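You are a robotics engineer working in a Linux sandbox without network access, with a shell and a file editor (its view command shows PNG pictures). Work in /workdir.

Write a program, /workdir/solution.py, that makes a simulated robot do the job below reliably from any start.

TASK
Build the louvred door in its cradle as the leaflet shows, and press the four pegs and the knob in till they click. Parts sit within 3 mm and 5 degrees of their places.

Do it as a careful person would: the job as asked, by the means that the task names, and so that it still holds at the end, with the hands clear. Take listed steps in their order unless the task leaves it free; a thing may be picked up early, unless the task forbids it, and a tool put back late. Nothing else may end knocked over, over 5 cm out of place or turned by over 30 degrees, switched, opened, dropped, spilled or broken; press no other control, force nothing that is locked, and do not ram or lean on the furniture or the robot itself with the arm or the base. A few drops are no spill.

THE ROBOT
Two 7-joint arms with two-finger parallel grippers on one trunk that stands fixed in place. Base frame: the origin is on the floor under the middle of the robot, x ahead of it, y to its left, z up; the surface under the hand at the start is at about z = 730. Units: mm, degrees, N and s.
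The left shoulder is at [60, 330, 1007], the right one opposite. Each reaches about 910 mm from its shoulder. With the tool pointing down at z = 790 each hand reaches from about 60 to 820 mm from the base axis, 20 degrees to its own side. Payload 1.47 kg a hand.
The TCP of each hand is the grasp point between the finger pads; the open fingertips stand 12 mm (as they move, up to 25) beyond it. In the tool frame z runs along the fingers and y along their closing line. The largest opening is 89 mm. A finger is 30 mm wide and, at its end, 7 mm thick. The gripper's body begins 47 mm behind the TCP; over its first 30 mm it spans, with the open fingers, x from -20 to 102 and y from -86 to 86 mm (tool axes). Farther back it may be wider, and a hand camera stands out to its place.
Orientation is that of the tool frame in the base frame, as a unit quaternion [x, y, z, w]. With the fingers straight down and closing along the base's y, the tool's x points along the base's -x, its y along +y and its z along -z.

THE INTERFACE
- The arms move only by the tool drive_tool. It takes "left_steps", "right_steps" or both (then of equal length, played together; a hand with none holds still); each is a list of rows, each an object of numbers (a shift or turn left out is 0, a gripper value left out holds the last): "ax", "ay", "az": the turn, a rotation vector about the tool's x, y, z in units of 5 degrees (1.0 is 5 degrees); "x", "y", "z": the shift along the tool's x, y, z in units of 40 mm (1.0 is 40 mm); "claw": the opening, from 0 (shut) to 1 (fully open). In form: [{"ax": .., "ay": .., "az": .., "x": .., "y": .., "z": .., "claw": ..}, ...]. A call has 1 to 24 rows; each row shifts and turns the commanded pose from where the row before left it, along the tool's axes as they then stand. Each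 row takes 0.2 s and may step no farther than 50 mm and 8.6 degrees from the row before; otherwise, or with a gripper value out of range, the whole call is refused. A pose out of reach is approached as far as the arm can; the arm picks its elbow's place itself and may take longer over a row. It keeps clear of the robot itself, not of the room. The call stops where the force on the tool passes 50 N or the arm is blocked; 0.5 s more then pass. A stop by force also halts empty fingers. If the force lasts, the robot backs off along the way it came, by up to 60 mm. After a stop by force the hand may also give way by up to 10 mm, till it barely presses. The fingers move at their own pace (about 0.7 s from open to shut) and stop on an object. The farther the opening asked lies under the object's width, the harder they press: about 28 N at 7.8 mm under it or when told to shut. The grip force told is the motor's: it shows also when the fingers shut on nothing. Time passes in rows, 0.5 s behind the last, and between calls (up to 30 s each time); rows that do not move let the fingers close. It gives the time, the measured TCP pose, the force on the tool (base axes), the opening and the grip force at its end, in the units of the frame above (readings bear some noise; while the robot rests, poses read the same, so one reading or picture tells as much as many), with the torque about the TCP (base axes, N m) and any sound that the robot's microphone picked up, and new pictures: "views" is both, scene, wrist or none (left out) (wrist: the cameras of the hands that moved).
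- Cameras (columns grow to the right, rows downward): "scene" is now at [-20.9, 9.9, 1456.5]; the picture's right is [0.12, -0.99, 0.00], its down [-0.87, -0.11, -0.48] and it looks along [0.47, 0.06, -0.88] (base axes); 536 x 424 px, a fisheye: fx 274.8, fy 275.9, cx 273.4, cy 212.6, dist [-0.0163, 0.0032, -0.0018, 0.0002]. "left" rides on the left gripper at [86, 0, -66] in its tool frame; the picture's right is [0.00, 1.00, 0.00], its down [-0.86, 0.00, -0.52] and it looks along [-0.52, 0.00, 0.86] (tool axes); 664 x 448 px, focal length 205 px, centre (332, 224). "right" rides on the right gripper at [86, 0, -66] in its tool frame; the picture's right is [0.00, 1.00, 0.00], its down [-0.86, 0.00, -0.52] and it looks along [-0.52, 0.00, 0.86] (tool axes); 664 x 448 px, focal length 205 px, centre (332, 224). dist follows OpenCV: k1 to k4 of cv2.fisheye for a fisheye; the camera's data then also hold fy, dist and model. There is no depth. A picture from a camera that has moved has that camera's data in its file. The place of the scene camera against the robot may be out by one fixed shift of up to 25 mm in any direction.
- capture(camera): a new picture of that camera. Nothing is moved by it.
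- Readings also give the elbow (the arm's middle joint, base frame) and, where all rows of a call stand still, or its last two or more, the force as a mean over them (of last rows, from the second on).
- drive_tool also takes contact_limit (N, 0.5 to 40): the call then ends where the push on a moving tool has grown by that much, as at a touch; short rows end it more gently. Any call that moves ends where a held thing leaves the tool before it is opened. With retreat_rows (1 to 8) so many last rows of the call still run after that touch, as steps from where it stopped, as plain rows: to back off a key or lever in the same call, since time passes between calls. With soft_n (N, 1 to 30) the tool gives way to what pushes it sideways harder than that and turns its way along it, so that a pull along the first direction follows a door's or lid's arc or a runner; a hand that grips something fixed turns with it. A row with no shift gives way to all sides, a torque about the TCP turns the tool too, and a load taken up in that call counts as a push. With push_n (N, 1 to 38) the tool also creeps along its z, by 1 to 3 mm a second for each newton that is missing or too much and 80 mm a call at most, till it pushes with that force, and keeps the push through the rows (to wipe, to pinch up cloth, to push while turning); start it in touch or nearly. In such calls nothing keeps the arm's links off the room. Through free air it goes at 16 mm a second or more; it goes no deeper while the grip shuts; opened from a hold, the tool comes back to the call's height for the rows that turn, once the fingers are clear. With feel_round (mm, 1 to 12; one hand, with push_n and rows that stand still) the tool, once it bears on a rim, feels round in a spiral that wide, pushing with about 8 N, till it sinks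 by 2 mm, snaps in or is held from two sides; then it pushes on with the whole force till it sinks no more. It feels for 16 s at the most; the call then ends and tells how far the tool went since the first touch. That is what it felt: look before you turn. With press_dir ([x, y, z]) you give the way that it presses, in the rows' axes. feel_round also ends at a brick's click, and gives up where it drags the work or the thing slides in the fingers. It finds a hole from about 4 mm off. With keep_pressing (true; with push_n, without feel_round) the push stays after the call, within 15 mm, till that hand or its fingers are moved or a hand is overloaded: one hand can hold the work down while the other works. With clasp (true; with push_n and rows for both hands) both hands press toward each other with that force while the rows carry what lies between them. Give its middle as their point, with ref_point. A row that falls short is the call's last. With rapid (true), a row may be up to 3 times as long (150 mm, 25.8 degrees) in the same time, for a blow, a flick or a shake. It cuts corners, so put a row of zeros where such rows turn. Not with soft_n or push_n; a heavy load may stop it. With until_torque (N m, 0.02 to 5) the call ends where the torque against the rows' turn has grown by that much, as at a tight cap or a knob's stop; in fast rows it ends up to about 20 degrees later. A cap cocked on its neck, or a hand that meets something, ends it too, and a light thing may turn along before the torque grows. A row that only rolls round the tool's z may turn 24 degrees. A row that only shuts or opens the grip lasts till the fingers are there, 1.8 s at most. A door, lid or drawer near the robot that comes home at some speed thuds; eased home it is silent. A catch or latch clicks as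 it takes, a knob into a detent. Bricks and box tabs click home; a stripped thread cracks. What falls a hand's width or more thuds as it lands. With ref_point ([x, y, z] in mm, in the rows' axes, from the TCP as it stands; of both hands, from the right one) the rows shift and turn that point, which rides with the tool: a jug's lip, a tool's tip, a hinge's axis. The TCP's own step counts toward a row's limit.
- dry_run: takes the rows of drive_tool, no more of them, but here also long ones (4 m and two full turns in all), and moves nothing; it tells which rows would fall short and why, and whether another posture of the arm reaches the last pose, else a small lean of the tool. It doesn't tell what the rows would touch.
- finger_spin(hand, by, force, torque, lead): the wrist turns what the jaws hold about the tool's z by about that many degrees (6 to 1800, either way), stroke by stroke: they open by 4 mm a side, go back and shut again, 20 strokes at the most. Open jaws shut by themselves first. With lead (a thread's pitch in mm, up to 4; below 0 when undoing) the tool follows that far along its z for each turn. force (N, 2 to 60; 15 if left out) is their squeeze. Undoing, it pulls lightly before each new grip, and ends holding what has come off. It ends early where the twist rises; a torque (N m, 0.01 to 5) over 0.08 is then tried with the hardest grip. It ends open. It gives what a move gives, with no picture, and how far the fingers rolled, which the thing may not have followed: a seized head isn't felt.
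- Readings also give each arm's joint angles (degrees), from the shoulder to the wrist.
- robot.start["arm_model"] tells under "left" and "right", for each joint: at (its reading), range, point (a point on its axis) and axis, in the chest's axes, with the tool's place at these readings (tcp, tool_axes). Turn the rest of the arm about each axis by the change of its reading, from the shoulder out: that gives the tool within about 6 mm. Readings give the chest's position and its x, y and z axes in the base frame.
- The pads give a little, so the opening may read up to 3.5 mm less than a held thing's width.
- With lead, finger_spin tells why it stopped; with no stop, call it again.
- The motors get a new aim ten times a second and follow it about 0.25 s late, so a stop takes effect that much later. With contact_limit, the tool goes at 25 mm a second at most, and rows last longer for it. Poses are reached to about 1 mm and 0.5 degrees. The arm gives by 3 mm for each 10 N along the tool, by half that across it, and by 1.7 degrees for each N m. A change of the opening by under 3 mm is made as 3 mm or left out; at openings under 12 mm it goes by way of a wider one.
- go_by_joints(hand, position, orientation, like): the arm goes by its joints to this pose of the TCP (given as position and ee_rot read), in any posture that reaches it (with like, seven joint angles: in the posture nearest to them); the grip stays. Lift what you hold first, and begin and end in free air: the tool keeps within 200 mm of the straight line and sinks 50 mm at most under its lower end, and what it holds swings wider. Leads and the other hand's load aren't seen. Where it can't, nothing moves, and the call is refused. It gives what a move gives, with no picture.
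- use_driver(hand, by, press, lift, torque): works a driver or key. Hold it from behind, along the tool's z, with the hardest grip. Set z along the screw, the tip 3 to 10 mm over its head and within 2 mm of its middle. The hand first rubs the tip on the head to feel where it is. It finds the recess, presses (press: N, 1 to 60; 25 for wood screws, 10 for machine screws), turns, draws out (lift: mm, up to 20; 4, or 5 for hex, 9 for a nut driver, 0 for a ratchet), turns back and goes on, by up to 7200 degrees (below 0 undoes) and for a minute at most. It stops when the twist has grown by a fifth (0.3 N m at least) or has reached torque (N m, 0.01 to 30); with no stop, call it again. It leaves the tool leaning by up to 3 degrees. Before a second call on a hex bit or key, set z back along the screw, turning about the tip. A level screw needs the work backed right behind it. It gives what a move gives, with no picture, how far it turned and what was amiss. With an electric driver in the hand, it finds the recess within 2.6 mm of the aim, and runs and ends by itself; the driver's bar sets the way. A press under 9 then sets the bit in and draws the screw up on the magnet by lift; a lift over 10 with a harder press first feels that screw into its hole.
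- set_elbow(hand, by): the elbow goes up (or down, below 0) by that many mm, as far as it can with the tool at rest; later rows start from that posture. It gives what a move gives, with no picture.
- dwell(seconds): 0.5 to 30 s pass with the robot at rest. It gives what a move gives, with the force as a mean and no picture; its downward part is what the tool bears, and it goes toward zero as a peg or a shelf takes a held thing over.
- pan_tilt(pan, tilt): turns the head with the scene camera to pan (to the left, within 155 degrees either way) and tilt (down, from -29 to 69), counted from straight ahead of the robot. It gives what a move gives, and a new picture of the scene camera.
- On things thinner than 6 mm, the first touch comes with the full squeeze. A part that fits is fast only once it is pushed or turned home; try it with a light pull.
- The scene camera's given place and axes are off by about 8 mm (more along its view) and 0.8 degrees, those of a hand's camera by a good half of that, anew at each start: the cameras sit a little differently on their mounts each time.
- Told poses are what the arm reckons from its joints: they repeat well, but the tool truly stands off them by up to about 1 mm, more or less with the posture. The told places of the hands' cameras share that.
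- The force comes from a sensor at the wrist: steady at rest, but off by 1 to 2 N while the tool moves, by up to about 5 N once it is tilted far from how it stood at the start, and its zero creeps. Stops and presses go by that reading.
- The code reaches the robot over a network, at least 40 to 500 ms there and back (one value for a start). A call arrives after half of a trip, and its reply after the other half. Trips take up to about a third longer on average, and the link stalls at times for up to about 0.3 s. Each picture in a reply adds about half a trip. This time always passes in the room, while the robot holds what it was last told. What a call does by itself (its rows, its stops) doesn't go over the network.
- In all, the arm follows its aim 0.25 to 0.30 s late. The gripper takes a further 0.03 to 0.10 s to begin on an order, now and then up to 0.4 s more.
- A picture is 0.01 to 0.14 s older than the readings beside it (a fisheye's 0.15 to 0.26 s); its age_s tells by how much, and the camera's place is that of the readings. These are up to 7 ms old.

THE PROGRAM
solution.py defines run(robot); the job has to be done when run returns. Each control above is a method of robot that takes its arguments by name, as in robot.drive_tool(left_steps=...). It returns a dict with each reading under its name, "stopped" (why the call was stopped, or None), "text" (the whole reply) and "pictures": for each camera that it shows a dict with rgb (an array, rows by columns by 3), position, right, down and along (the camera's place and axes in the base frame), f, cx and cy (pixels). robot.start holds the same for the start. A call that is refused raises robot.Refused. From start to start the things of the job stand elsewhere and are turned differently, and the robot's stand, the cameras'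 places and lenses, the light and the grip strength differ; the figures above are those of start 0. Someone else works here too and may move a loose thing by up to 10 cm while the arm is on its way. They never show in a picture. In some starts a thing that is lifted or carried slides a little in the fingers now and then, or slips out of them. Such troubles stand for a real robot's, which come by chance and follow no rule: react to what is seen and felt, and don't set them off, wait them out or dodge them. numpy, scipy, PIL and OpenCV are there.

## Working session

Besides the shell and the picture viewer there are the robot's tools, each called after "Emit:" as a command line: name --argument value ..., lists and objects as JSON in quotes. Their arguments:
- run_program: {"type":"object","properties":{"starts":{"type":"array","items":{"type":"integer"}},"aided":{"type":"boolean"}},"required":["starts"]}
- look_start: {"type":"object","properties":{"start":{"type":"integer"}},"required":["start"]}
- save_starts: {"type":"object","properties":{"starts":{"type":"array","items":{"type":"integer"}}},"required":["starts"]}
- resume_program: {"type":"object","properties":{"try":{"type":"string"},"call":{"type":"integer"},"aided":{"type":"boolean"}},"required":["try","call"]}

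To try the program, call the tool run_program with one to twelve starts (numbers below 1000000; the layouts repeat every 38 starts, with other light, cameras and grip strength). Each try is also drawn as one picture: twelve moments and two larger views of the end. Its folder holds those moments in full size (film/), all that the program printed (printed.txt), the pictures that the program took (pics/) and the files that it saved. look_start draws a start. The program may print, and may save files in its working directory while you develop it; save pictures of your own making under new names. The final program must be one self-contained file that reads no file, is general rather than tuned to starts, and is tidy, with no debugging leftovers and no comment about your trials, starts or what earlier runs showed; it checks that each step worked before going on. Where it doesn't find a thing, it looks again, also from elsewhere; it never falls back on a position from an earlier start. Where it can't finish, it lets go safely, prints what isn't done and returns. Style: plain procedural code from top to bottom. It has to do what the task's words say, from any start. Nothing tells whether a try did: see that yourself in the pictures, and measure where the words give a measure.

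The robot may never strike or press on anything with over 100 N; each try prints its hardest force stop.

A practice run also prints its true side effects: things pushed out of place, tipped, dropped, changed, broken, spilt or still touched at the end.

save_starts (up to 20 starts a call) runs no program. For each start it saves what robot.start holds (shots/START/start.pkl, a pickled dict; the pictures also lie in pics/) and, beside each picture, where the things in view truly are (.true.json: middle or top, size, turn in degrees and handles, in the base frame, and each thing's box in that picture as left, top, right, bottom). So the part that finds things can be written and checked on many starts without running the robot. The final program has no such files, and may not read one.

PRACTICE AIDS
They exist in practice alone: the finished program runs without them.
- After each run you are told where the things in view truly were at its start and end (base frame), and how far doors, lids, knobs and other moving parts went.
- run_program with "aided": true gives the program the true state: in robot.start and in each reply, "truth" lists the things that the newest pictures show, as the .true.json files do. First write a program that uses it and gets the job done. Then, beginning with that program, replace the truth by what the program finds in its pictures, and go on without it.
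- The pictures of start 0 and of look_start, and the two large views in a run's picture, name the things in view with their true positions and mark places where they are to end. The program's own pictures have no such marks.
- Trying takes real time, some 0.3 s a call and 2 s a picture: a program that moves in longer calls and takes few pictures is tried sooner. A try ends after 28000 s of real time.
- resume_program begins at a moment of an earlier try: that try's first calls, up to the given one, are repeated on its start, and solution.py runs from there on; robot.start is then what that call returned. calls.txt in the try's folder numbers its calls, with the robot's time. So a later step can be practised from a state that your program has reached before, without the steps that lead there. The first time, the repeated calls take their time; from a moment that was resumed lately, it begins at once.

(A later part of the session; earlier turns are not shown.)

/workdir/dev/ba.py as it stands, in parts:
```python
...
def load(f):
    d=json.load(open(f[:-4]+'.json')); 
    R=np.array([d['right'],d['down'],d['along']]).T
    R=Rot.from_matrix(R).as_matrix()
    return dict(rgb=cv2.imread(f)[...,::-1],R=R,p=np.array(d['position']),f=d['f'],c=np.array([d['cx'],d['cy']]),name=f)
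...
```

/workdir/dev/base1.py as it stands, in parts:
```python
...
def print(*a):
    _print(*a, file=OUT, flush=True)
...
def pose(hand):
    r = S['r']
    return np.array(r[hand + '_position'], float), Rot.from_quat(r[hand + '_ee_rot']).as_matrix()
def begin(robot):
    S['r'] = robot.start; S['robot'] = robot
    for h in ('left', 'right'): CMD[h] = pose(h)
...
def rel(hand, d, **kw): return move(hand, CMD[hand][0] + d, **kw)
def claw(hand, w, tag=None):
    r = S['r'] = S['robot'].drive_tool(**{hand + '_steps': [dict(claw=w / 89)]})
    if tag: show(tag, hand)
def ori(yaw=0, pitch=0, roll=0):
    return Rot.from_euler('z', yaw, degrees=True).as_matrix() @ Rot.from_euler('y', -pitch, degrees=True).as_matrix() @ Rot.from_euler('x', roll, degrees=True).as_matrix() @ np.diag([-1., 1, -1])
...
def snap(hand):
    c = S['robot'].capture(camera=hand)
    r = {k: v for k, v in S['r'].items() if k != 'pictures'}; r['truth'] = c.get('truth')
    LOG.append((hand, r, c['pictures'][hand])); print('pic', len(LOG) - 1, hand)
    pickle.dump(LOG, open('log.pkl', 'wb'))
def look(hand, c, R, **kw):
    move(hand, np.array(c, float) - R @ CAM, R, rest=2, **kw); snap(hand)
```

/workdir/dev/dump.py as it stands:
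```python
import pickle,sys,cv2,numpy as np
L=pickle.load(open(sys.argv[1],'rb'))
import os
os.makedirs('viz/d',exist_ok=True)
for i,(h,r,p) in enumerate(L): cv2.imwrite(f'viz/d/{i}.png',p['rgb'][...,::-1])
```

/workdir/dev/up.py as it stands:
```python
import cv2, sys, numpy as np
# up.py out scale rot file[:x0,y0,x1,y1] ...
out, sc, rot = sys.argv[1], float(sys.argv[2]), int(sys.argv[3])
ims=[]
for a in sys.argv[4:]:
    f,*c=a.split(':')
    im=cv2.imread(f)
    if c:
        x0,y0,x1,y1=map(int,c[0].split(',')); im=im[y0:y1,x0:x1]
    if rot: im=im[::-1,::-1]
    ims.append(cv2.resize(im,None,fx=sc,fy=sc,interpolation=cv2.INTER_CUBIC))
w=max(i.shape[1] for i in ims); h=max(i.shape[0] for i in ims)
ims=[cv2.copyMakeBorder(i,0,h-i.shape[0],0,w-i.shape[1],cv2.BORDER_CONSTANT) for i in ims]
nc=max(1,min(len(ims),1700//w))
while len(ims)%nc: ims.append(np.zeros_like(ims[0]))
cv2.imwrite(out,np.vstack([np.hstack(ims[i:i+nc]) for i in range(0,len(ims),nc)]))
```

```bash
cd /workdir; cut -c1-150 runs/012_start0/out.txt
```

```text
grip t=92.7 [390.2 -69.8 913.3] F=[0.0, 0.0, 0.0] M=[0.0, -0.03, 0.01] w=10.0/28.2 dp=[ 0.2  0.2 -0.7] dr=[0.08 0.08 0.  ]
   try 0,0 k=2 e=0.9 -> n=0.6 u=0.3 z=-15.1 F=[-0.2, 0.0, 0.7] M=[0.01, -0.01, 0.01]
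   try 1,0 k=2 e=0.9 -> n=1.3 u=0.4 z=-15.3 F=[-0.8, 0.0, 0.7] M=[0.01, -0.05, 0.01]
   try -1,0 k=2 e=0.5 -> n=-0.0 u=0.4 z=-15.3 F=[-0.4, -0.2, 0.4] M=[0.03, -0.07, 0.02]
   try 0,1.3 k=2 e=0.4 -> n=0.5 u=1.0 z=-15.3 F=[-0.2, -0.4, 0.6] M=[0.05, -0.04, 0.01]
   try 0,-1.3 k=2 e=0.2 -> n=0.5 u=-1.5 z=-15.1 F=[-0.6, 0.1, 0.7] M=[0.04, -0.09, 0.01]
   try 1,1.3 k=2 e=0.4 -> n=1.9 u=1.4 z=-0.8 F=[0.2, 0.0, 0.0] M=[0.03, -0.08, 0.01]
   try -1,-1.3 k=1 e=0.4 -> n=-0.3 u=-1.6 z=-15.3 F=[-0.1, 0.0, 0.7] M=[0.02, -0.11, 0.01]
   try 1,-1.3 k=1 e=0.5 -> n=1.9 u=-1.2 z=-15.4 F=[-0.4, 0.0, 0.5] M=[0.03, -0.06, 0.01]
   try -1,1.3 k=2 e=0.9 -> n=-0.4 u=0.8 z=-15.3 F=[-0.3, -0.3, 0.7] M=[0.03, -0.11, 0.0]
   try 2,0 k=1 e=0.2 -> n=2.0 u=0.0 z=-1.4 F=[-0.1, -0.4, -0.8] M=[0.06, 0.01, 0.0]
   try -2,0 k=2 e=0.3 -> n=-1.4 u=0.1 z=-0.9 F=[0.1, -0.1, 0.0] M=[0.06, -0.07, 0.01]
   try 2,1.3 k=2 e=0.5 -> n=2.4 u=0.5 z=-15.3 F=[-0.4, -0.2, 0.5] M=[0.05, -0.02, 0.0]
   try -2,-1.3 k=2 e=0.6 -> n=-1.6 u=-0.7 z=-0.7 F=[-0.1, 0.0, 0.0] M=[0.03, -0.01, 0.0]
   try 2,-1.3 k=1 e=0.3 -> n=2.8 u=-1.4 z=-0.8 F=[0.4, -0.2, 0.1] M=[0.05, -0.09, 0.01]
   try -2,1.3 k=1 e=0.5 -> n=-1.5 u=1.3 z=-1.0 F=[0.1, 0.1, 0.2] M=[0.02, 0.0, 0.01]
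   try 0,2.6 k=1 e=0.4 -> n=0.3 u=3.0 z=-0.9 F=[0.0, 0.1, 0.5] M=[0.05, 0.01, 0.0]
   try 0,-2.6 k=1 e=0.4 -> n=-0.0 u=-2.7 z=-1.0 F=[0.0, 0.0, 0.4] M=[0.04, 0.0, 0.0]
open t=242.5 [490.7 356.6 991. ] F=[-0.1, -0.1, 0.2] M=[0.04, -0.01, 0.0] w=15.6/0.1 dp=[-1.14 -0.6   0.  ] dr=[ 0.08 -0.08  0.  ]
up t=244.5 [ 490.1  356.7 1031. ] F=[-0.1, 0.1, 0.3] M=[-0.01, 0.0, 0.0] w=15.6/0.0 dp=[-1.74 -0.5   0.  ] dr=[ 0.08 -0.08  0.  ]
pic 0 left
grip t=254.0 [ 400.3 -232.   907.7] F=[-0.1, 0.3, 1.6] M=[-0.04, -0.02, 0.01] w=10.0/27.9 dp=[-1.   0.  -0.3] dr=[-0.26  0.   -0.13]
   try 0,0 k=2 e=0.2 -> n=1.1 u=0.5 z=-14.6 F=[0.1, -0.3, 0.6] M=[0.01, 0.02, 0.0]
   try 1,0 k=2 e=0.4 -> n=1.6 u=0.9 z=-1.3 F=[0.0, 0.2, -0.5] M=[-0.04, 0.0, 0.0]
   try -1,0 k=2 e=0.4 -> n=0.1 u=0.2 z=-0.1 F=[-0.2, 0.1, 0.9] M=[-0.01, 0.03, 0.01]
   try 0,1.3 k=1 e=0.2 -> n=-0.3 u=1.5 z=-14.6 F=[-0.5, 0.1, 1.0] M=[-0.06, -0.13, 0.0]
   try 0,-1.3 k=0 e=0.5 -> n=-0.7 u=-0.5 z=-14.9 F=[-0.2, -0.2, 1.2] M=[0.1, -0.08, 0.01]
   try 1,1.3 k=2 e=0.4 -> n=1.4 u=1.8 z=-0.3 F=[-0.3, -0.3, 0.5] M=[0.05, -0.08, 0.01]
   try -1,-1.3 k=2 e=0.5 -> n=-0.1 u=-1.0 z=-14.8 F=[-0.4, 0.3, 0.9] M=[0.0, -0.15, 0.01]
   try 1,-1.3 k=1 e=0.2 -> n=1.3 u=-1.0 z=-1.0 F=[0.4, 0.4, -0.2] M=[-0.07, 0.04, 0.0]
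   try -1,1.3 k=0 e=0.3 -> n=-1.3 u=1.9 z=-0.2 F=[-0.4, 0.2, 0.6] M=[-0.01, -0.08, 0.01]
   try 2,0 k=1 e=0.4 -> n=1.7 u=0.4 z=-1.5 F=[0.1, 0.1, -0.6] M=[-0.01, 0.0, 0.02]
   try -2,0 k=1 e=0.3 -> n=-1.3 u=0.7 z=-0.4 F=[0.0, 0.2, 1.0] M=[0.01, 0.04, 0.0]
   try 2,1.3 k=1 e=0.4 -> n=2.4 u=1.3 z=-2.2 F=[0.3, 0.1, -0.5] M=[0.0, 0.03, 0.01]
   try -2,-1.3 k=1 e=0.1 -> n=-1.2 u=-0.9 z=-0.3 F=[-0.4, -0.1, 1.0] M=[0.0, -0.03, 0.01]
   try 2,-1.3 k=1 e=0.3 -> n=2.3 u=-0.6 z=-0.6 F=[-0.3, 0.2, 0.4] M=[0.03, -0.02, 0.02]
   try -2,1.3 k=1 e=0.5 -> n=-1.4 u=1.4 z=-0.4 F=[-0.1, 0.2, 0.5] M=[0.01, 0.03, 0.01]
   try 0,2.6 k=1 e=0.0 -> n=0.4 u=3.2 z=-0.5 F=[-0.5, -0.1, 0.8] M=[-0.02, -0.01, 0.0]
   try 0,-2.6 k=0 e=0.4 -> n=-0.4 u=-2.4 z=-0.4 F=[-0.2, 0.2, 0.4] M=[-0.05, 0.0, 0.01]
open t=383.9 [490.9  57.  991.3] F=[0.1, 0.6, 0.3] M=[-0.09, 0.01, 0.01] w=15.6/0.0 dp=[-0.1  0.  -0.3] dr=[-0.    0.16 -0.  ]
up t=385.9 [ 491.    57.1 1031.7] F=[-0.3, 0.5, 0.7] M=[-0.07, -0.07, 0.01] w=15.6/0.0 dp=[0.  0.1 0.1] dr=[-0.    0.16 -0.  ]
pic 1 right
slot 8
grip t=399.5 [481.1 -51.6 894.1] F=[0.1, 0.1, 0.3] M=[0.0, 0.03, 0.0] w=6.0/26.9 dp=[-0.9 -0.6 -0.9] dr=[0.16 0.   0.08]
   try 0,0 k=1 e=0.1 -> n=0.6 u=0.1 z=-19.1 F=[-0.5, 0.2, 4.7] M=[0.11, 0.1, 0.01]
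open t=414.8 [490.7 321.  953.9] F=[-0.2, 0.0, 0.4] M=[0.02, -0.01, 0.0] w=12.0/0.1 dp=[-1.08 -0.76  0.  ] dr=[ 0.3  -0.16  0.23]
up t=416.8 [490.2 320.9 990.8] F=[0.2, -0.2, 0.0] M=[0.05, 0.04, 0.01] w=12.0/0.0 dp=[-1.58 -0.86 -3.1 ] dr=[ 0.3  -0.16  0.23]
slot 7
grip t=425.2 [551.1 -48.  891.6] F=[0.2, 0.1, 0.3] M=[0.0, 0.04, 0.01] w=6.0/27.2 dp=[-0.9  0.  -3.4] dr=[0.08 0.08 0.08]
None t=428.5 [ 549.9  -47.8 1115.6] F=[0.2, -0.2, -0.1] M=[0.05, 0.06, 0.01] w=6.0/27.3 dp=[ -2.1   0.2 -14.4] dr=[ 0.09 -0.24  0.08] left hand out of
   try 0,0 k=0 e=0.3 -> n=-0.4 u=0.3 z=-21.6 F=[0.0, 0.1, 1.6] M=[0.04, 0.01, 0.01]
open t=438.1 [491.  293.3 951.3] F=[-0.1, 0.0, 0.0] M=[0.02, 0.01, 0.0] w=12.0/0.0 dp=[ 0.  -0.3 -0.1] dr=[ 0.11  0.2  -0.13]
up t=440.1 [491.1 293.3 991.6] F=[0.2, -0.1, 0.2] M=[0.03, 0.04, 0.01] w=12.0/0.2 dp=[ 0.1 -0.3  0.2] dr=[ 0.21  0.15 -0.13]
slot 6
grip t=448.6 [ 484.2 -111.5  895.4] F=[0.2, -0.2, 0.3] M=[0.04, 0.05, 0.01] w=6.0/27.1 dp=[-0.8 -0.5  0.4] dr=[ 0.  0. -0.]
   try 0,0 k=0 e=0.4 -> n=-0.1 u=-0.6 z=0.2 F=[0.1, -0.1, 0.4] M=[-0.01, 0.02, 0.01]
   try 1,0 k=0 e=0.3 -> n=2.0 u=-0.5 z=-17.7 F=[-0.8, 0.5, 6.7] M=[0.07, 0.11, 0.01]
open t=466.3 [493.  265.9 955.2] F=[0.2, -0.1, 0.1] M=[0.03, 0.05, 0.01] w=12.0/0.0 dp=[ 1.18 -0.27 -0.1 ] dr=[ 0.15  0.05 -0.03]
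up t=468.2 [492.2 265.8 990.7] F=[0.3, -0.2, 0.1] M=[0.04, 0.07, 0.0] w=12.0/0.1 dp=[ 0.38 -0.37 -4.6 ] dr=[ 0.15  0.05 -0.03]
slot 5
None t=470.9 [ 616.3  -33.3 1032.6] F=[-0.3, -0.1, -0.2] M=[0.04, -0.02, -0.01] w=24.0/0.0 dp=[-5.7 11.7 -7.4] dr=[-0.    0.16  1.3 ] left hand out of
grip t=475.1 [621.7 -44.9 895.8] F=[0.3, -0.3, 0.2] M=[0.06, 0.06, -0.02] w=6.0/27.2 dp=[-0.3  0.1  0.8] dr=[0. 0. 0.]
None t=477.9 [ 620.1  -43.7 1013.1] F=[0.2, -0.4, 0.2] M=[0.08, 0.05, 0.01] w=6.0/27.8 dp=[  -1.9    1.3 -116.9] dr=[ 0.01 -0.16  0.  ] left hand out 
   try 0,0 k=2 e=0.1 -> n=0.8 u=-0.4 z=-16.9 F=[0.8, -0.2, 0.2] M=[0.04, 0.01, 0.01]
open t=493.9 [491.5 237.9 956.1] F=[0.2, -0.1, 0.2] M=[0.03, 0.04, 0.01] w=12.0/0.0 dp=[1.38 0.73 0.  ] dr=[-0.05 -0.1  -0.13]
up t=495.9 [491.5 237.4 996. ] F=[0.2, -0.4, 0.3] M=[0.06, 0.05, 0.0] w=12.0/0.0 dp=[ 1.38  0.23 -0.1 ] dr=[-0.05 -0.1  -0.13]
pic 2 left
slot 4
grip t=506.6 [ 486.8 -170.5  894.5] F=[0.2, 0.0, 0.5] M=[0.0, 0.01, 0.01] w=6.0/26.9 dp=[-1.2  0.5 -0.5] dr=[-0.08  0.08  0.32]
None t=512.2 [ 488.3  102.6 1128.4] F=[0.0, -0.1, 0.6] M=[0.02, -0.01, 0.0] w=6.0/26.8 dp=[  -2.7 -107.    -1.6] dr=[ 0.06  0.36 -8.85] right hand out
None t=514.0 [ 489.5  194.2 1003.2] F=[-0.6, -0.3, 0.1] M=[0.05, -0.1, -0.01] w=6.0/27.6 dp=[ -1.5 -15.4  18.2] dr=[ 0.01 -0.41 -0.  ] right hand out 
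None t=517.7 [491.1 207.9 976.8] F=[-0.3, -0.6, 0.1] M=[0.08, -0.06, 0.01] w=6.0/28.0 dp=[ 0.93 -2.33 -8.2 ] dr=[ 0.33 -0.34 -0.06] right hand out of 
None t=520.2 [488.9 209.6 976.5] F=[0.1, -0.1, 0.5] M=[0.01, 0.02, 0.02] w=6.0/27.2 dp=[-2.06  0.31 -8.5 ] dr=[ 0.43 -0.4  -0.06] right hand out of re
   try 0,0 k=2 e=1.1 -> n=2.2 u=-0.2 z=-0.8 F=[0.0, 0.7, 0.9] M=[-0.11, -0.01, 0.01]
None t=524.1 [490.8 208.2 978.2] F=[-0.3, -0.2, 0.0] M=[0.02, -0.06, 0.01] w=6.0/27.6 dp=[-1.02 -1.97 -6.8 ] dr=[ 0.46 -0.56 -0.  ] right hand out of 
None t=526.3 [491.3 209.  976.4] F=[0.0, 0.1, 0.5] M=[-0.02, -0.01, 0.01] w=6.0/27.3 dp=[ 0.3  -1.01 -8.6 ] dr=[ 0.46 -0.56 -0.  ] right hand out of r
None t=528.4 [490.4 208.5 977.9] F=[0.2, 0.2, 0.0] M=[-0.03, 0.02, 0.0] w=6.0/27.2 dp=[-0.65 -0.86 -7.1 ] dr=[ 0.46 -0.56 -0.  ] right hand out of rea
   try 1,0 k=2 e=0.9 -> n=2.1 u=0.4 z=-0.5 F=[-0.7, 0.7, 1.0] M=[-0.13, -0.02, 0.01]
None t=532.5 [489.4 209.5 979.3] F=[-0.2, 0.3, -0.4] M=[-0.04, -0.04, 0.01] w=6.0/27.5 dp=[-0.78  0.47 -5.7 ] dr=[ 0.46 -0.56 -0.06] right hand out of
None t=534.8 [489.2 208.  980.5] F=[-0.1, 0.3, 0.2] M=[-0.06, -0.03, 0.01] w=6.0/27.8 dp=[ 0.35 -0.58 -4.5 ] dr=[ 0.3  -0.59 -0.16] right hand out of 
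   try -1,0 k=1 e=0.5 -> n=-1.1 u=-0.5 z=-0.6 F=[0.4, 0.1, 1.1] M=[-0.01, 0.01, 0.01]
None t=538.7 [488.9 208.2 979.2] F=[-0.1, 0.2, 0.2] M=[-0.04, -0.04, 0.01] w=6.0/26.6 dp=[-1.35 -2.46 -5.8 ] dr=[ 0.27 -0.44 -0.06] right hand out of 
   try 0,1.3 k=0 e=0.4 -> n=2.9 u=1.5 z=-1.0 F=[-0.4, 0.5, 1.0] M=[-0.14, -0.03, 0.04]
None t=542.9 [490.5 208.1 977.6] F=[-0.2, 0.5, -0.5] M=[-0.09, -0.04, 0.02] w=6.0/26.9 dp=[-1.25 -0.44 -7.4 ] dr=[ 0.55 -0.21 -0.  ] right hand out of
None t=545.2 [490.9 207.4 977.3] F=[-0.1, 0.4, 0.2] M=[-0.05, -0.03, 0.01] w=6.0/26.9 dp=[-1.39 -0.19 -7.7 ] dr=[ 0.55 -0.21  0.1 ] right hand out of 
None t=547.5 [491.9 207.1 977.3] F=[-0.5, 0.4, 0.3] M=[-0.06, -0.08, 0.0] w=6.0/27.2 dp=[ 0.92 -1.18 -7.7 ] dr=[ 0.37 -0.5   0.1 ] right hand out of r
   try 0,-1.3 k=2 e=0.4 -> n=0.9 u=-1.5 z=-0.7 F=[0.1, -0.1, 0.4] M=[0.01, 0.04, 0.01]
None t=551.8 [489.6 208.9 978. ] F=[0.0, 0.4, 0.0] M=[-0.06, -0.01, 0.01] w=6.0/27.4 dp=[-1.47 -2.34 -7.  ] dr=[ 0.43 -0.4  -0.06] right hand out of r
   try 1,1.3 k=0 e=0.4 -> n=2.7 u=1.3 z=-1.0 F=[0.1, -0.1, 1.1] M=[-0.03, 0.02, 0.03]
   try -1,-1.3 k=1 e=0.4 -> n=0.2 u=-1.2 z=-0.7 F=[-0.3, 0.4, 1.3] M=[-0.05, -0.1, 0.0]
   try 1,-1.3 k=2 e=0.5 -> n=1.7 u=-1.6 z=-0.7 F=[-0.5, -0.3, 1.1] M=[0.0, -0.04, 0.01]
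   try -1,1.3 k=1 e=0.5 -> n=-0.4 u=1.3 z=-0.5 F=[-0.3, -0.2, 1.1] M=[-0.02, -0.02, 0.0]
None t=581.4 [490.8 208.9 985.1] F=[0.0, 0.1, 0.1] M=[-0.01, -0.02, -0.02] w=6.0/27.1 dp=[-1.84 -1.85  8.1 ] dr=[ 1.02 -1.18  0.09] right hand out of 
   try 2,0 k=1 e=0.2 -> n=2.9 u=-0.0 z=-1.2 F=[0.6, 0.0, 0.8] M=[0.0, 0.02, 0.03]
   try -2,0 k=2 e=1.0 -> n=-0.1 u=0.4 z=-0.8 F=[-0.2, 0.5, 0.7] M=[-0.06, -0.05, 0.0]
   try 2,1.3 k=2 e=0.7 -> n=2.2 u=1.4 z=-0.9 F=[-0.3, 0.2, 0.6] M=[-0.03, -0.08, 0.0]
   try -2,-1.3 k=1 e=0.1 -> n=-1.3 u=0.2 z=-0.9 F=[0.1, 0.5, 1.2] M=[-0.04, 0.03, 0.01]
   try 2,-1.3 k=2 e=0.4 -> n=2.8 u=-1.1 z=-1.1 F=[-0.4, 0.4, 0.5] M=[-0.03, -0.04, -0.01]
   try -2,1.3 k=2 e=0.4 -> n=-2.0 u=2.2 z=-0.9 F=[0.1, 0.4, 0.8] M=[-0.04, 0.05, 0.0]
   try 0,2.6 k=2 e=0.8 -> n=0.8 u=3.3 z=-1.2 F=[-0.1, 0.3, 0.8] M=[-0.02, 0.01, 0.0]
   try 0,-2.6 k=1 e=0.4 -> n=1.3 u=-2.6 z=-1.1 F=[0.0, 0.0, 0.9] M=[-0.06, 0.02, 0.01]
open t=645.5 [489.9 205.4 971.5] F=[0.2, 0.4, 0.3] M=[-0.07, 0.01, 0.0] w=12.0/0.1 dp=[-3.04  0.81 -0.3 ] dr=[ 1.01 -0.76 -0.16]
up t=647.0 [ 488.4  204.5 1001.3] F=[0.0, 0.2, 0.5] M=[-0.03, 0.0, 0.02] w=12.0/0.1 dp=[ -4.54  -0.09 -10.5 ] dr=[ 1.24 -1.04  0.09] right hand out of
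slot 3
grip t=654.0 [ 555.2 -108.8  895.5] F=[0.5, 0.1, 0.4] M=[-0.02, 0.06, 0.0] w=6.0/27.6 dp=[ 0.2 -0.8  0.5] dr=[ 0.16  0.   -0.  ]
None t=659.5 [ 513.2   76.9 1129. ] F=[-0.1, 0.4, -0.2] M=[-0.07, -0.02, 0.01] w=6.0/27.2 dp=[  22.2 -104.7   -1. ] dr=[ -0.05  -0.1  -11.59] right ha
   try 0,0 k=0 e=0.3 -> n=0.5 u=-0.4 z=0.7 F=[-0.4, 0.0, 0.5] M=[-0.03, -0.05, 0.01]
   try 1,0 k=1 e=0.3 -> n=1.5 u=0.2 z=0.3 F=[0.0, 0.8, 1.1] M=[-0.13, -0.01, -0.01]
   try -1,0 k=1 e=0.4 -> n=-0.8 u=-0.2 z=0.4 F=[-0.4, 0.2, 1.0] M=[-0.04, -0.02, 0.0]
   try 0,1.3 k=1 e=0.4 -> n=0.3 u=1.4 z=0.3 F=[-0.4, 0.0, 1.3] M=[-0.02, -0.08, 0.0]
   try 0,-1.3 k=1 e=0.3 -> n=0.9 u=-1.0 z=0.4 F=[0.2, 0.4, 0.7] M=[-0.01, 0.03, 0.0]
   try 1,1.3 k=0 e=0.4 -> n=2.7 u=0.8 z=0.3 F=[-0.1, -0.1, 0.7] M=[0.0, 0.01, 0.01]
   try -1,-1.3 k=2 e=0.4 -> n=-0.5 u=-1.2 z=0.3 F=[-0.5, 0.5, 0.7] M=[-0.07, -0.06, 0.01]
   try 1,-1.3 k=1 e=0.4 -> n=2.4 u=-2.0 z=0.1 F=[0.2, 0.5, 0.8] M=[-0.03, 0.05, 0.01]
   try -1,1.3 k=1 e=0.5 -> n=-0.7 u=1.1 z=0.2 F=[-0.3, -0.1, 1.1] M=[0.0, 0.0, 0.01]
   try 2,0 k=0 e=0.5 -> n=2.9 u=0.0 z=0.1 F=[-0.2, 0.4, 1.0] M=[-0.05, 0.03, 0.0]
   try -2,0 k=1 e=0.2 -> n=-1.6 u=0.2 z=0.1 F=[-0.2, 0.1, 0.6] M=[-0.01, -0.04, 0.0]
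   try 2,1.3 k=2 e=0.6 -> n=2.2 u=0.7 z=-0.2 F=[-0.4, -0.3, 1.2] M=[-0.04, -0.04, 0.02]
   try -2,-1.3 k=2 e=0.8 -> n=-1.0 u=-1.2 z=0.0 F=[0.5, 0.1, 0.9] M=[-0.04, 0.03, 0.01]
   try 2,-1.3 k=2 e=0.4 -> n=2.5 u=-1.6 z=-0.3 F=[0.0, 0.2, 0.8] M=[-0.09, 0.06, 0.01]
   try -2,1.3 k=2 e=0.2 -> n=-0.5 u=1.7 z=0.1 F=[0.0, 0.2, 0.8] M=[-0.06, 0.04, 0.01]
   try 0,2.6 k=2 e=0.2 -> n=0.9 u=2.9 z=-0.2 F=[-0.2, 0.4, 0.8] M=[-0.03, -0.02, 0.01]
   try 0,-2.6 k=2 e=0.1 -> n=0.3 u=-2.7 z=-0.3 F=[0.2, 0.2, 0.7] M=[-0.02, 0.04, 0.01]
open t=782.5 [493.  179.4 972.6] F=[0.0, 0.1, 0.3] M=[-0.03, 0.0, 0.01] w=12.0/0.1 dp=[-0.2  -0.26 -0.1 ] dr=[0. 0. 0.]
up t=784.5 [ 492.8  179.6 1012.5] F=[-0.1, -0.1, 0.5] M=[0.01, -0.03, 0.01] w=12.0/0.1 dp=[-0.4  -0.06 -0.2 ] dr=[0. 0. 0.] heard: thud
slot 2
grip t=791.1 [ 557.7 -168.7  894.7] F=[0.2, 0.1, 0.5] M=[-0.03, 0.02, 0.01] w=6.0/27.5 dp=[-0.3 -0.7 -0.3] dr=[ 0.16  0.   -0.  ]
None t=796.8 [ 503.8   88.3 1128.9] F=[-0.1, 0.3, 0.0] M=[-0.04, -0.03, 0.0] w=6.0/27.3 dp=[ 12.8 -65.3  -1.1] dr=[ 0.05 -0.15 -6.44] right hand out o
   try 0,0 k=2 e=0.3 -> n=1.9 u=-0.2 z=-1.1 F=[0.2, -0.4, 0.9] M=[0.05, 0.03, 0.05]
   try 1,0 k=2 e=0.3 -> n=1.6 u=0.5 z=-1.1 F=[-0.4, 0.1, 1.5] M=[0.05, -0.08, 0.02]
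   try -1,0 k=2 e=0.3 -> n=0.3 u=0.0 z=-0.5 F=[-0.5, 0.3, 1.4] M=[-0.05, 0.01, 0.01]
   try 0,1.3 k=2 e=0.3 -> n=-0.1 u=1.0 z=-0.5 F=[-0.2, 0.0, 1.0] M=[-0.03, -0.01, 0.01]
   try 0,-1.3 k=1 e=0.4 -> n=0.4 u=-1.5 z=-0.7 F=[-0.4, -0.2, 0.6] M=[0.01, -0.02, 0.01]
   try 1,1.3 k=1 e=0.3 -> n=0.8 u=1.7 z=-0.6 F=[-0.3, 0.1, 1.1] M=[-0.01, -0.03, 0.02]
   try -1,-1.3 k=2 e=0.6 -> n=-0.3 u=-1.5 z=-0.8 F=[0.0, -0.2, 1.0] M=[-0.01, 0.0, 0.01]
   try 1,-1.3 k=0 e=0.2 -> n=1.2 u=-1.6 z=-1.1 F=[-0.2, -0.3, 1.4] M=[0.06, 0.0, 0.01]
   try -1,1.3 k=1 e=0.4 -> n=-0.4 u=1.5 z=-0.9 F=[-0.6, -0.5, 1.6] M=[0.07, 0.02, 0.01]
   try 2,0 k=0 e=0.3 -> n=2.2 u=0.3 z=-1.7 F=[-0.1, 0.3, 1.1] M=[-0.05, -0.01, 0.04]
   try -2,0 k=1 e=0.4 -> n=-1.2 u=-0.3 z=-1.1 F=[0.2, -0.2, 1.3] M=[-0.01, 0.04, 0.01]
   try 2,1.3 k=2 e=0.6 -> n=2.1 u=1.6 z=-1.8 F=[-0.4, 0.1, 1.0] M=[-0.04, -0.04, 0.03]
   try -2,-1.3 k=0 e=0.4 -> n=-1.1 u=-1.1 z=-1.0 F=[-0.3, -0.1, 1.2] M=[0.01, 0.01, 0.01]
   try 2,-1.3 k=2 e=0.5 -> n=2.4 u=-0.8 z=-2.1 F=[-0.1, -0.5, 1.1] M=[0.03, 0.06, 0.03]
   try -2,1.3 k=1 e=0.1 -> n=-1.5 u=1.2 z=-1.3 F=[-0.5, -0.6, 1.5] M=[0.02, -0.1, 0.01]
   try 0,2.6 k=0 e=0.2 -> n=0.6 u=3.3 z=-1.1 F=[-0.3, -0.3, 1.1] M=[0.06, -0.05, 0.02]
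   try 0,-2.6 k=2 e=0.3 -> n=1.0 u=-2.9 z=-1.6 F=[-0.4, 0.0, 1.2] M=[0.0, 0.01, 0.01]
open t=920.6 [492.4 150.9 971.2] F=[-0.2, 0.1, 0.7] M=[-0.03, -0.04, 0.02] w=12.0/0.0 dp=[ 0.08 -0.12 -0.2 ] dr=[ 0.02  0.26 -0.06]
up t=922.6 [ 492.2  151.  1011. ] F=[-1.1, -0.4, 0.3] M=[0.06, -0.16, 0.0] w=12.0/0.0 dp=[-0.12 -0.02 -0.4 ] dr=[ 0.12  0.2  -0.06]
slot 1
grip t=929.6 [ 624.4 -104.8  895.3] F=[-0.4, -0.5, 0.6] M=[0.09, -0.05, 0.01] w=6.0/27.1 dp=[-0.6  0.2  0.3] dr=[0.08 0.08 0.08]
None t=935.4 [ 523.3   67.4 1129.2] F=[-0.6, -0.4, 0.7] M=[0.06, -0.09, 0.01] w=6.0/27.6 dp=[ 32.3 -58.2  -0.8] dr=[ 0.31  0.1  -8.18] right hand out 
   try 0,0 k=2 e=2.7 -> n=-2.2 u=-1.5 z=-22.1 F=[-0.7, 0.1, 0.3] M=[-0.02, -0.11, 0.01]
open t=947.2 [491.7 124.  951.2] F=[-0.6, 0.4, 0.4] M=[-0.06, -0.1, 0.01] w=12.0/0.0 dp=[-0.29 -3.45  0.3 ] dr=[-0.31  0.6  -0.92] heard: thud
up t=949.2 [492.1 124.7 991.8] F=[-0.2, -0.6, 0.5] M=[0.09, -0.04, 0.0] w=12.0/0.0 dp=[ 0.11 -2.75  0.9 ] dr=[-0.31  0.6  -0.92]
slot 0
grip t=957.5 [ 628.1 -166.   895.3] F=[-0.5, 0.0, 0.9] M=[0.01, -0.09, 0.01] w=6.0/27.1 dp=[ 0.1 -1.   0.3] dr=[-0.08 -0.08  0.  ]
   try 0,0 k=1 e=0.2 -> n=1.3 u=-0.1 z=0.1 F=[-0.6, 0.1, 1.5] M=[-0.05, -0.08, 0.03]
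   try 1,0 k=1 e=0.3 -> n=3.3 u=0.1 z=0.1 F=[-0.4, 0.2, 1.3] M=[-0.02, -0.03, 0.0]
   try -1,0 k=2 e=0.6 -> n=0.7 u=0.6 z=-0.1 F=[0.0, -0.6, 0.7] M=[0.03, 0.05, 0.02]
   try 0,1.3 k=2 e=0.6 -> n=1.5 u=1.3 z=-0.1 F=[-0.5, -0.2, 1.0] M=[-0.01, -0.06, 0.01]
   try 0,-1.3 k=2 e=0.4 -> n=0.5 u=-0.5 z=-0.2 F=[-0.3, -0.2, 0.7] M=[0.0, -0.08, 0.0]
   try 1,1.3 k=2 e=0.5 -> n=2.1 u=1.7 z=-0.1 F=[-0.5, 0.0, 1.1] M=[0.0, -0.04, 0.01]
   try -1,-1.3 k=2 e=0.4 -> n=0.7 u=-1.2 z=-0.1 F=[-0.4, -0.1, 0.3] M=[0.04, -0.08, 0.01]
   try 1,-1.3 k=1 e=0.5 -> n=1.7 u=-1.3 z=-0.1 F=[0.3, -0.5, 0.7] M=[0.03, -0.03, 0.0]
   try -1,1.3 k=2 e=0.5 -> n=-0.5 u=1.4 z=-0.4 F=[0.0, -0.5, 0.9] M=[0.04, -0.03, 0.0]
   try 2,0 k=2 e=0.2 -> n=3.0 u=0.2 z=-0.3 F=[-0.6, 0.0, 1.0] M=[0.03, -0.06, 0.01]
   try -2,0 k=1 e=0.2 -> n=-1.5 u=0.2 z=-0.6 F=[-0.3, -0.2, 1.0] M=[0.03, 0.01, 0.0]
   try 2,1.3 k=2 e=0.4 -> n=3.2 u=1.0 z=-0.6 F=[-0.2, -0.3, 0.5] M=[0.03, -0.01, 0.02]
   try -2,-1.3 k=1 e=0.2 -> n=-0.6 u=-1.1 z=-0.8 F=[0.1, 0.0, 0.9] M=[-0.03, -0.03, 0.01]
   try 2,-1.3 k=2 e=0.5 -> n=3.1 u=-1.5 z=-0.7 F=[0.0, -0.5, 1.0] M=[0.07, -0.02, 0.01]
   try -2,1.3 k=2 e=0.3 -> n=-0.3 u=1.4 z=-0.9 F=[-0.2, -0.1, 1.3] M=[-0.01, -0.02, 0.01]
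   try 0,2.6 k=2 e=0.5 -> n=0.2 u=3.1 z=-1.1 F=[0.1, -0.1, 1.3] M=[-0.01, 0.07, 0.01]
   try 0,-2.6 k=2 e=0.6 -> n=0.8 u=-2.8 z=-1.2 F=[0.1, -0.6, 1.4] M=[0.05, 0.04, 0.0]
open t=1105.0 [492.3  96.8 971.8] F=[-0.3, 0.2, 0.7] M=[-0.04, -0.06, 0.01] w=12.0/0.1 dp=[1.87 0.43 0.  ] dr=[-0.41 -0.04 -0.28]
up t=1107.0 [ 492.4   97.1 1011.8] F=[-0.1, -0.3, 0.3] M=[0.03, -0.01, 0.0] w=12.0/0.1 dp=[1.97 0.73 0.  ] dr=[-0.36 -0.2  -0.28]
pic 3 right
```

View /workdir/runs/012_start0/film.png

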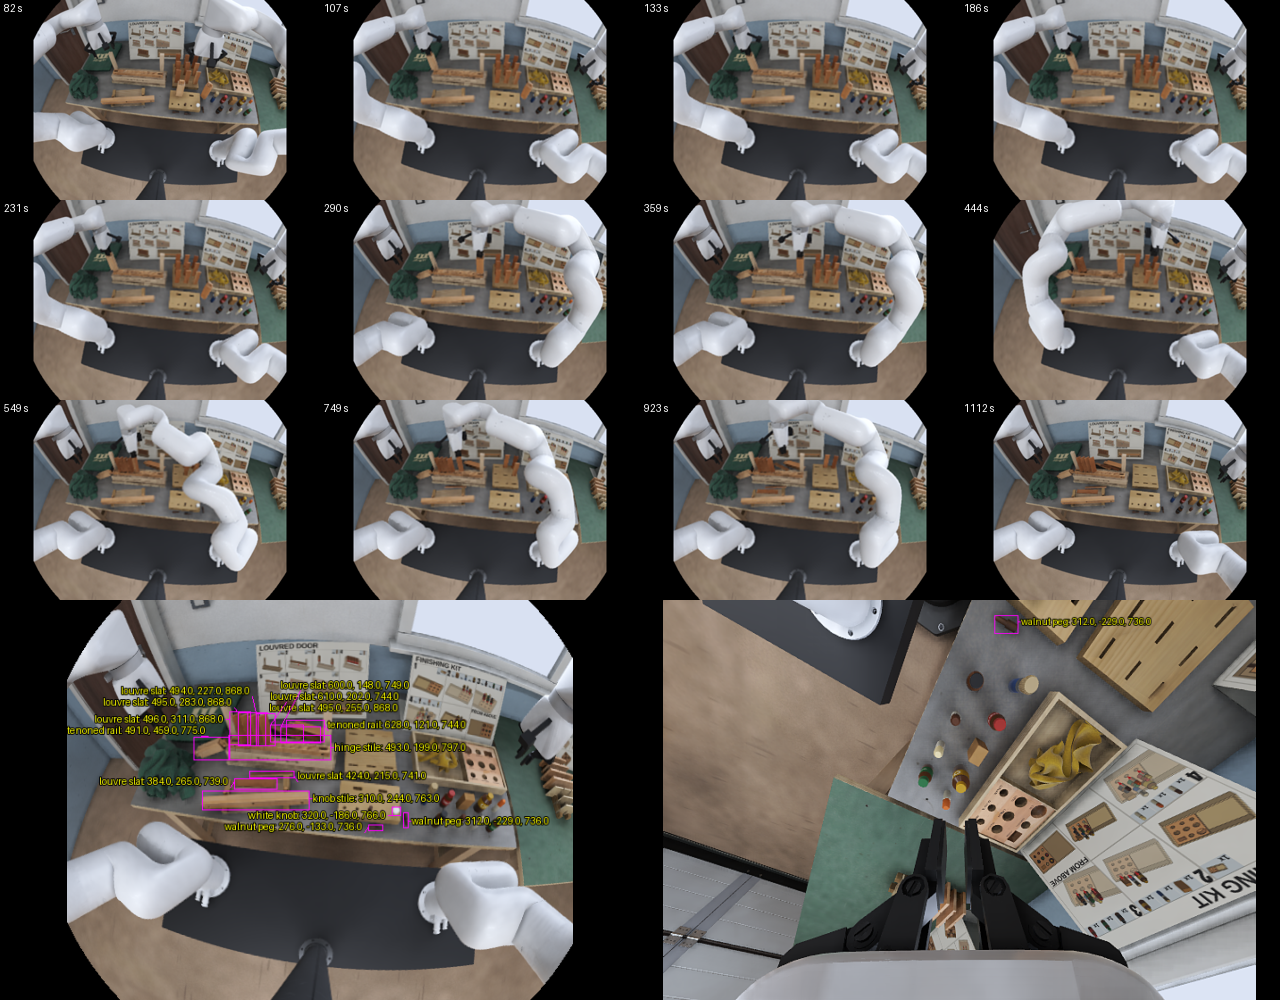

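```bash
cd /workdir; python3 - <<'E'
import pickle
L=pickle.load(open('runs/012_start0/log.pkl','rb'))
for h,r,p in L: print(h,r['clock'],[(t['name'][:7],t['centre'],t['yaw']) for t in r['truth'] if 'hinge' in t['name']])
E
ls runs/012_start0/film; grep -n -E " (9[0-9]|10[0-9])\.[0-9] s" runs/012_start0/calls.txt | tr '\n' ';'; python3 dev/dump.py runs/012_start0/log.pkl; python3 dev/dump.py runs/006_start0/log.pkl; python3 - <<'E'
import pickle
L=pickle.load(open('/workdir/runs/006_start0/log.pkl','rb'))
for i,(h,r,p) in enumerate(L): print(i,h,r['left_position'],r['right_position'],r['left_grip_width'],r['right_grip_width'])
E
```

```text
left 244.5 [('hinge s', [492.0, 210.0, 797.0], -90.0)]
right 385.9 [('hinge s', [492.0, 210.0, 797.0], -90.0)]
left 495.9 [('hinge s', [492.0, 210.0, 797.0], -90.0)]
right 1107.0 [('hinge s', [493.0, 199.0, 797.0], -92.0)]
00_82s.png
01_107s.png
02_133s.png
03_186s.png
04_231s.png
05_290s.png
06_359s.png
07_444s.png
08_549s.png
09_749s.png
10_923s.png
11_1112s.png
36:36 90.0 s drive_tool;37:37 91.3 s drive_tool;38:38 92.7 s drive_tool;39:39 94.0 s drive_tool;40:40 95.8 s drive_tool;41:41 99.0 s drive_tool;42:42 100.6 s drive_tool;43:43 101.9 s drive_tool;44:44 102.9 s drive_tool;45:45 104.3 s drive_tool;46:46 105.3 s drive_tool;47:47 106.6 s drive_tool;48:48 109.3 s drive_tool;0 right [400.1, 300.0, 1080.2] [398.2, -130.3, 968.7] 88.8 88.8
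1 right [400.0, 299.9, 1080.2] [400.0, -103.6, 960.1] 88.8 88.8
2 right [400.0, 299.9, 1080.2] [418.0, -132.1, 979.9] 88.8 88.8
3 right [400.0, 299.9, 1080.2] [451.1, -251.7, 960.1] 88.8 88.8
4 right [399.9, 300.0, 1080.2] [385.1, -139.8, 933.4] 88.8 88.8
5 right [400.0, 300.0, 1080.2] [539.4, -130.3, 903.0] 88.8 88.8
6 right [400.0, 299.8, 1080.2] [539.0, -159.9, 903.1] 88.8 88.8
7 right [399.9, 299.9, 1080.2] [399.6, -100.1, 923.6] 88.8 88.8
8 right [400.0, 300.1, 1080.2] [315.4, -159.8, 794.1] 88.8 88.8
9 right [400.0, 301.4, 1080.0] [316.2, -115.7, 791.9] 88.8 89.6
10 right [399.8, 299.4, 1080.3] [304.0, -220.4, 772.3] 88.8 89.6
11 right [399.8, 299.4, 1080.3] [482.5, -53.5, 978.2] 88.8 30.8
12 right [399.9, 299.5, 1080.3] [481.7, -53.1, 879.1] 88.8 30.8
13 right [399.9, 299.4, 1080.3] [482.0, -53.1, 879.3] 88.8 6.0
14 right [399.9, 299.4, 1080.3] [482.3, -53.0, 929.5] 88.8 6.0
15 right [399.8, 299.4, 1080.3] [483.4, -54.2, 1118.2] 88.8 6.0
16 right [399.9, 299.6, 1080.2] [531.7, 39.1, 1142.0] 88.8 6.0
17 left [431.8, 199.3, 1120.2] [532.0, 38.9, 1142.5] 88.8 6.0
18 left [430.9, 99.2, 1220.0] [531.9, 38.9, 1142.5] 88.8 6.0
19 left [501.2, 99.7, 1119.9] [532.0, 38.9, 1142.5] 88.8 6.0
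20 left [519.2, 97.1, 1050.0] [535.4, 39.6, 1142.5] 90.0 6.4
21 left [431.3, 99.5, 1219.8] [532.0, 38.6, 1142.4] 88.8 6.0
22 left [518.9, 97.5, 1050.0] [535.8, 39.6, 1142.2] 90.0 6.4
23 left [431.0, 99.2, 1119.4] [532.3, 38.8, 1141.6] 88.8 6.0
```

```bash
cd /workdir; cat > dev/e10.py <<'E'
def aim(hand, c, target, up=(0, 0, 1)):
    a = np.array(target, float) - c; a /= np.linalg.norm(a); r = np.cross(a, up); r /= np.linalg.norm(r); d = np.cross(a, r)
    MR = Rot.from_matrix(np.array([[0, 1, 0], [-0.8565, 0, -0.5161], [-0.5161, 0, 0.8565]]).T).as_matrix()
    return np.array([r, d, a]).T @ MR.T
def run(robot):
    begin(robot); h = 'left'; R = ori(90); CMD[h] = (CMD[h][0], R)
    rel(h, [0, 0, -30], step=3, contact_limit=8, tag='touch'); CMD[h] = (pose(h)[0], R)
    for k in range(3): rel(h, [0, 0, -2], rest=2, tag='press')
    look('right', (400, 130, 1060), ori(-30, 25)); look('right', (470, 170, 1050), ori(-0, 0, -35) @ Rot.from_euler('z', 0).as_matrix())
    claw(h, 14, 'open'); rel(h, [0, 0, 60], rest=2, tag='up'); snap('left')
    print([(t['name'], t['centre']) for t in LOG[-1][1]['truth'] if 'rail' in t['name']])
E
cat dev/base1.py dev/e10.py > solution.py; python3 dev/up.py viz/a.png 1.25 1 viz/d/{17,18,19,20}.png
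```

```text
(no output)
```

Emit:
resume_program --try "012_start0" --call 47 --aided true

```text
start 0: the program ran to its end; ended at 124 s after 11 calls; force stops 0; side effects: none; picture: runs/013_start0/film.png
truly, at the start (base frame, mm): hinge stile middle [377.0, 256.0, 763.0], turned -80.0 degrees; knob stile middle [310.0, 244.0, 763.0], turned -80.0 degrees; tenoned rail middle [390.0, -70.0, 820.0], turned -90.0 degrees; tenoned rail middle [401.0, -232.0, 814.0], turned -127.0 degrees; louvre slat middle [482.0, -51.0, 808.0], turned -87.0 degrees; louvre slat middle [485.0, -111.0, 808.0], turned -87.0 degrees; louvre slat middle [488.0, -171.0, 808.0], turned -87.0 degrees; louvre slat middle [552.0, -48.0, 808.0], turned -87.0 degrees; louvre slat middle [555.0, -108.0, 808.0], turned -87.0 degrees; louvre slat middle [558.0, -168.0, 808.0], turned -87.0 degrees; louvre slat middle [622.0, -45.0, 808.0], turned -87.0 degrees; louvre slat middle [625.0, -105.0, 808.0], turned -87.0 degrees; louvre slat middle [628.0, -165.0, 808.0], turned -87.0 degrees; walnut peg middle [276.0, -133.0, 736.0], turned -87.0 degrees; walnut peg middle [279.0, -60.0, 736.0], turned -83.0 degrees; walnut peg middle [320.0, -110.0, 759.0], turned 90.0 degrees
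truly, at the end (base frame, mm): hinge stile middle [492.0, 210.0, 797.0], turned -90.0 degrees; knob stile middle [310.0, 244.0, 763.0], turned -80.0 degrees; tenoned rail middle [492.0, 360.0, 874.0], turned -90.0 degrees; tenoned rail middle [401.0, -232.0, 814.0], turned -127.0 degrees; louvre slat middle [482.0, -51.0, 808.0], turned -87.0 degrees; louvre slat middle [485.0, -111.0, 808.0], turned -87.0 degrees; louvre slat middle [488.0, -171.0, 808.0], turned -87.0 degrees; louvre slat middle [552.0, -48.0, 808.0], turned -87.0 degrees; louvre slat middle [555.0, -108.0, 808.0], turned -87.0 degrees; louvre slat middle [558.0, -168.0, 808.0], turned -87.0 degrees; louvre slat middle [622.0, -45.0, 808.0], turned -87.0 degrees; louvre slat middle [625.0, -105.0, 808.0], turned -87.0 degrees; louvre slat middle [628.0, -165.0, 808.0], turned -87.0 degrees; walnut peg middle [276.0, -133.0, 736.0], turned -87.0 degrees; walnut peg middle [312.0, -229.0, 736.0], turned -172.0 degrees; white knob middle [320.0, -186.0, 766.0], turned 90.0 degrees
```

```bash
cd /workdir; cut -c1-200 runs/013_start0/out.txt
```

```text
touch t=109.3 [491.5 359.2 976.7] F=[-0.3, -0.2, 0.5] M=[0.03, -0.03, 0.01] w=10.0/28.0 dp=[ 0.1  0.5 10.6] dr=[ 0.16 -0.    0.  ] stopped in row 10 (left hand): TOUCH
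press t=110.7 [491.5 359.2 976.6] F=[-1.5, -0.1, 3.8] M=[0.02, -0.04, 0.01] w=10.0/28.0 dp=[0.  0.  1.9] dr=[ 0.24 -0.08  0.  ]
press t=112.1 [491.5 359.2 976.6] F=[-3.2, -0.2, 7.0] M=[0.05, -0.02, 0.01] w=10.0/28.1 dp=[0.  0.  3.9] dr=[ 0.24 -0.24  0.  ]
press t=113.4 [491.5 359.2 976.5] F=[-5.1, -0.2, 10.5] M=[0.03, -0.04, 0.02] w=10.0/27.7 dp=[0.  0.  5.8] dr=[ 0.16 -0.32  0.  ]
pic 0 right
None t=119.5 [ 522.6  103.9 1016.1] F=[0.5, -1.1, 0.2] M=[0.17, 0.07, 0.0] w=88.8/0.1 dp=[-33.4  -28.24  20.16] dr=[ 13.93 -16.59 -10.38] right hand out of reach, approached as far as the arm can: row
pic 1 right
open t=121.9 [491.5 359.2 976.6] F=[-0.2, -0.5, 0.4] M=[0.07, -0.01, 0.01] w=13.6/0.0 dp=[0.  0.  0.1] dr=[ 0.08 -0.08  0.  ]
up t=123.5 [ 492.2  359.2 1030.7] F=[0.1, -0.2, 0.0] M=[0.04, 0.02, 0.01] w=13.6/0.0 dp=[ 0.7  0.  -5.8] dr=[-0.08  0.41  0.  ]
pic 2 left
[('tenoned rail', [492.0, 360.0, 874.0]), ('tenoned rail', [401.0, -232.0, 814.0])]
```

View /workdir/viz/a.png

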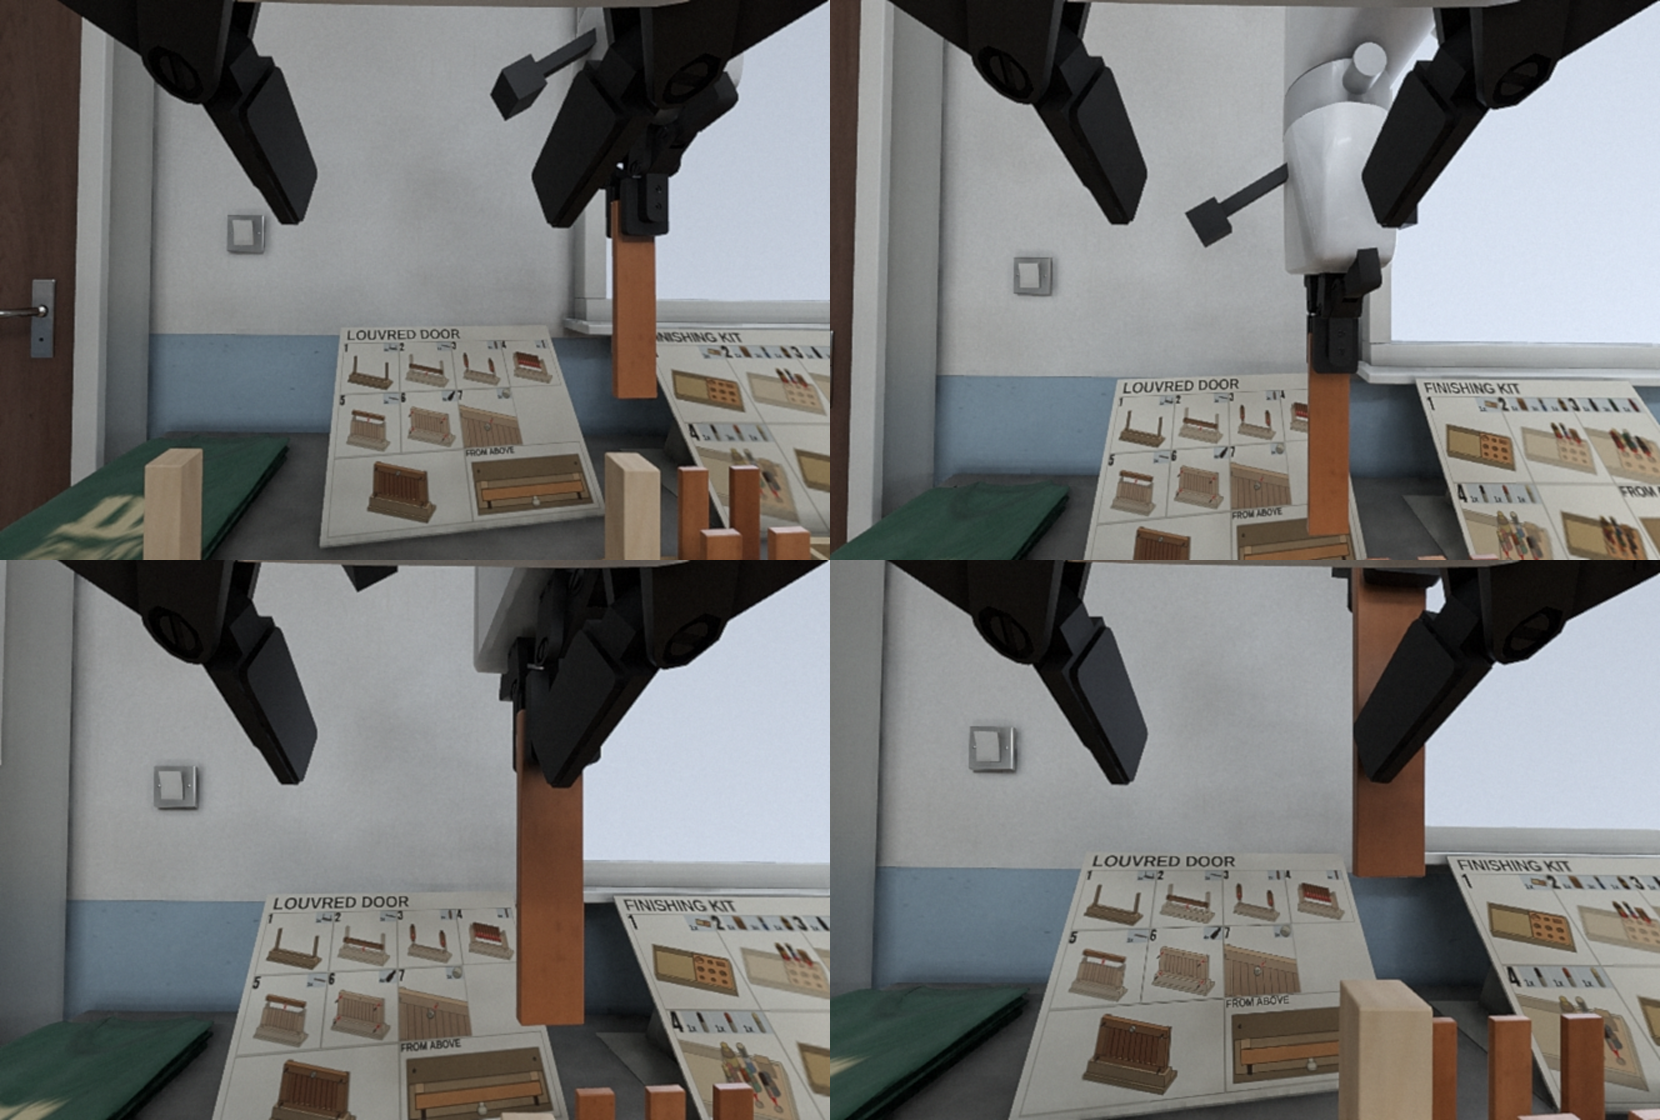

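```bash
cd /workdir; python3 dev/dump.py runs/013_start0/log.pkl; python3 dev/up.py viz/a.png 1.25 1 viz/d/{0,1}.png
```

```text
(no output)
```

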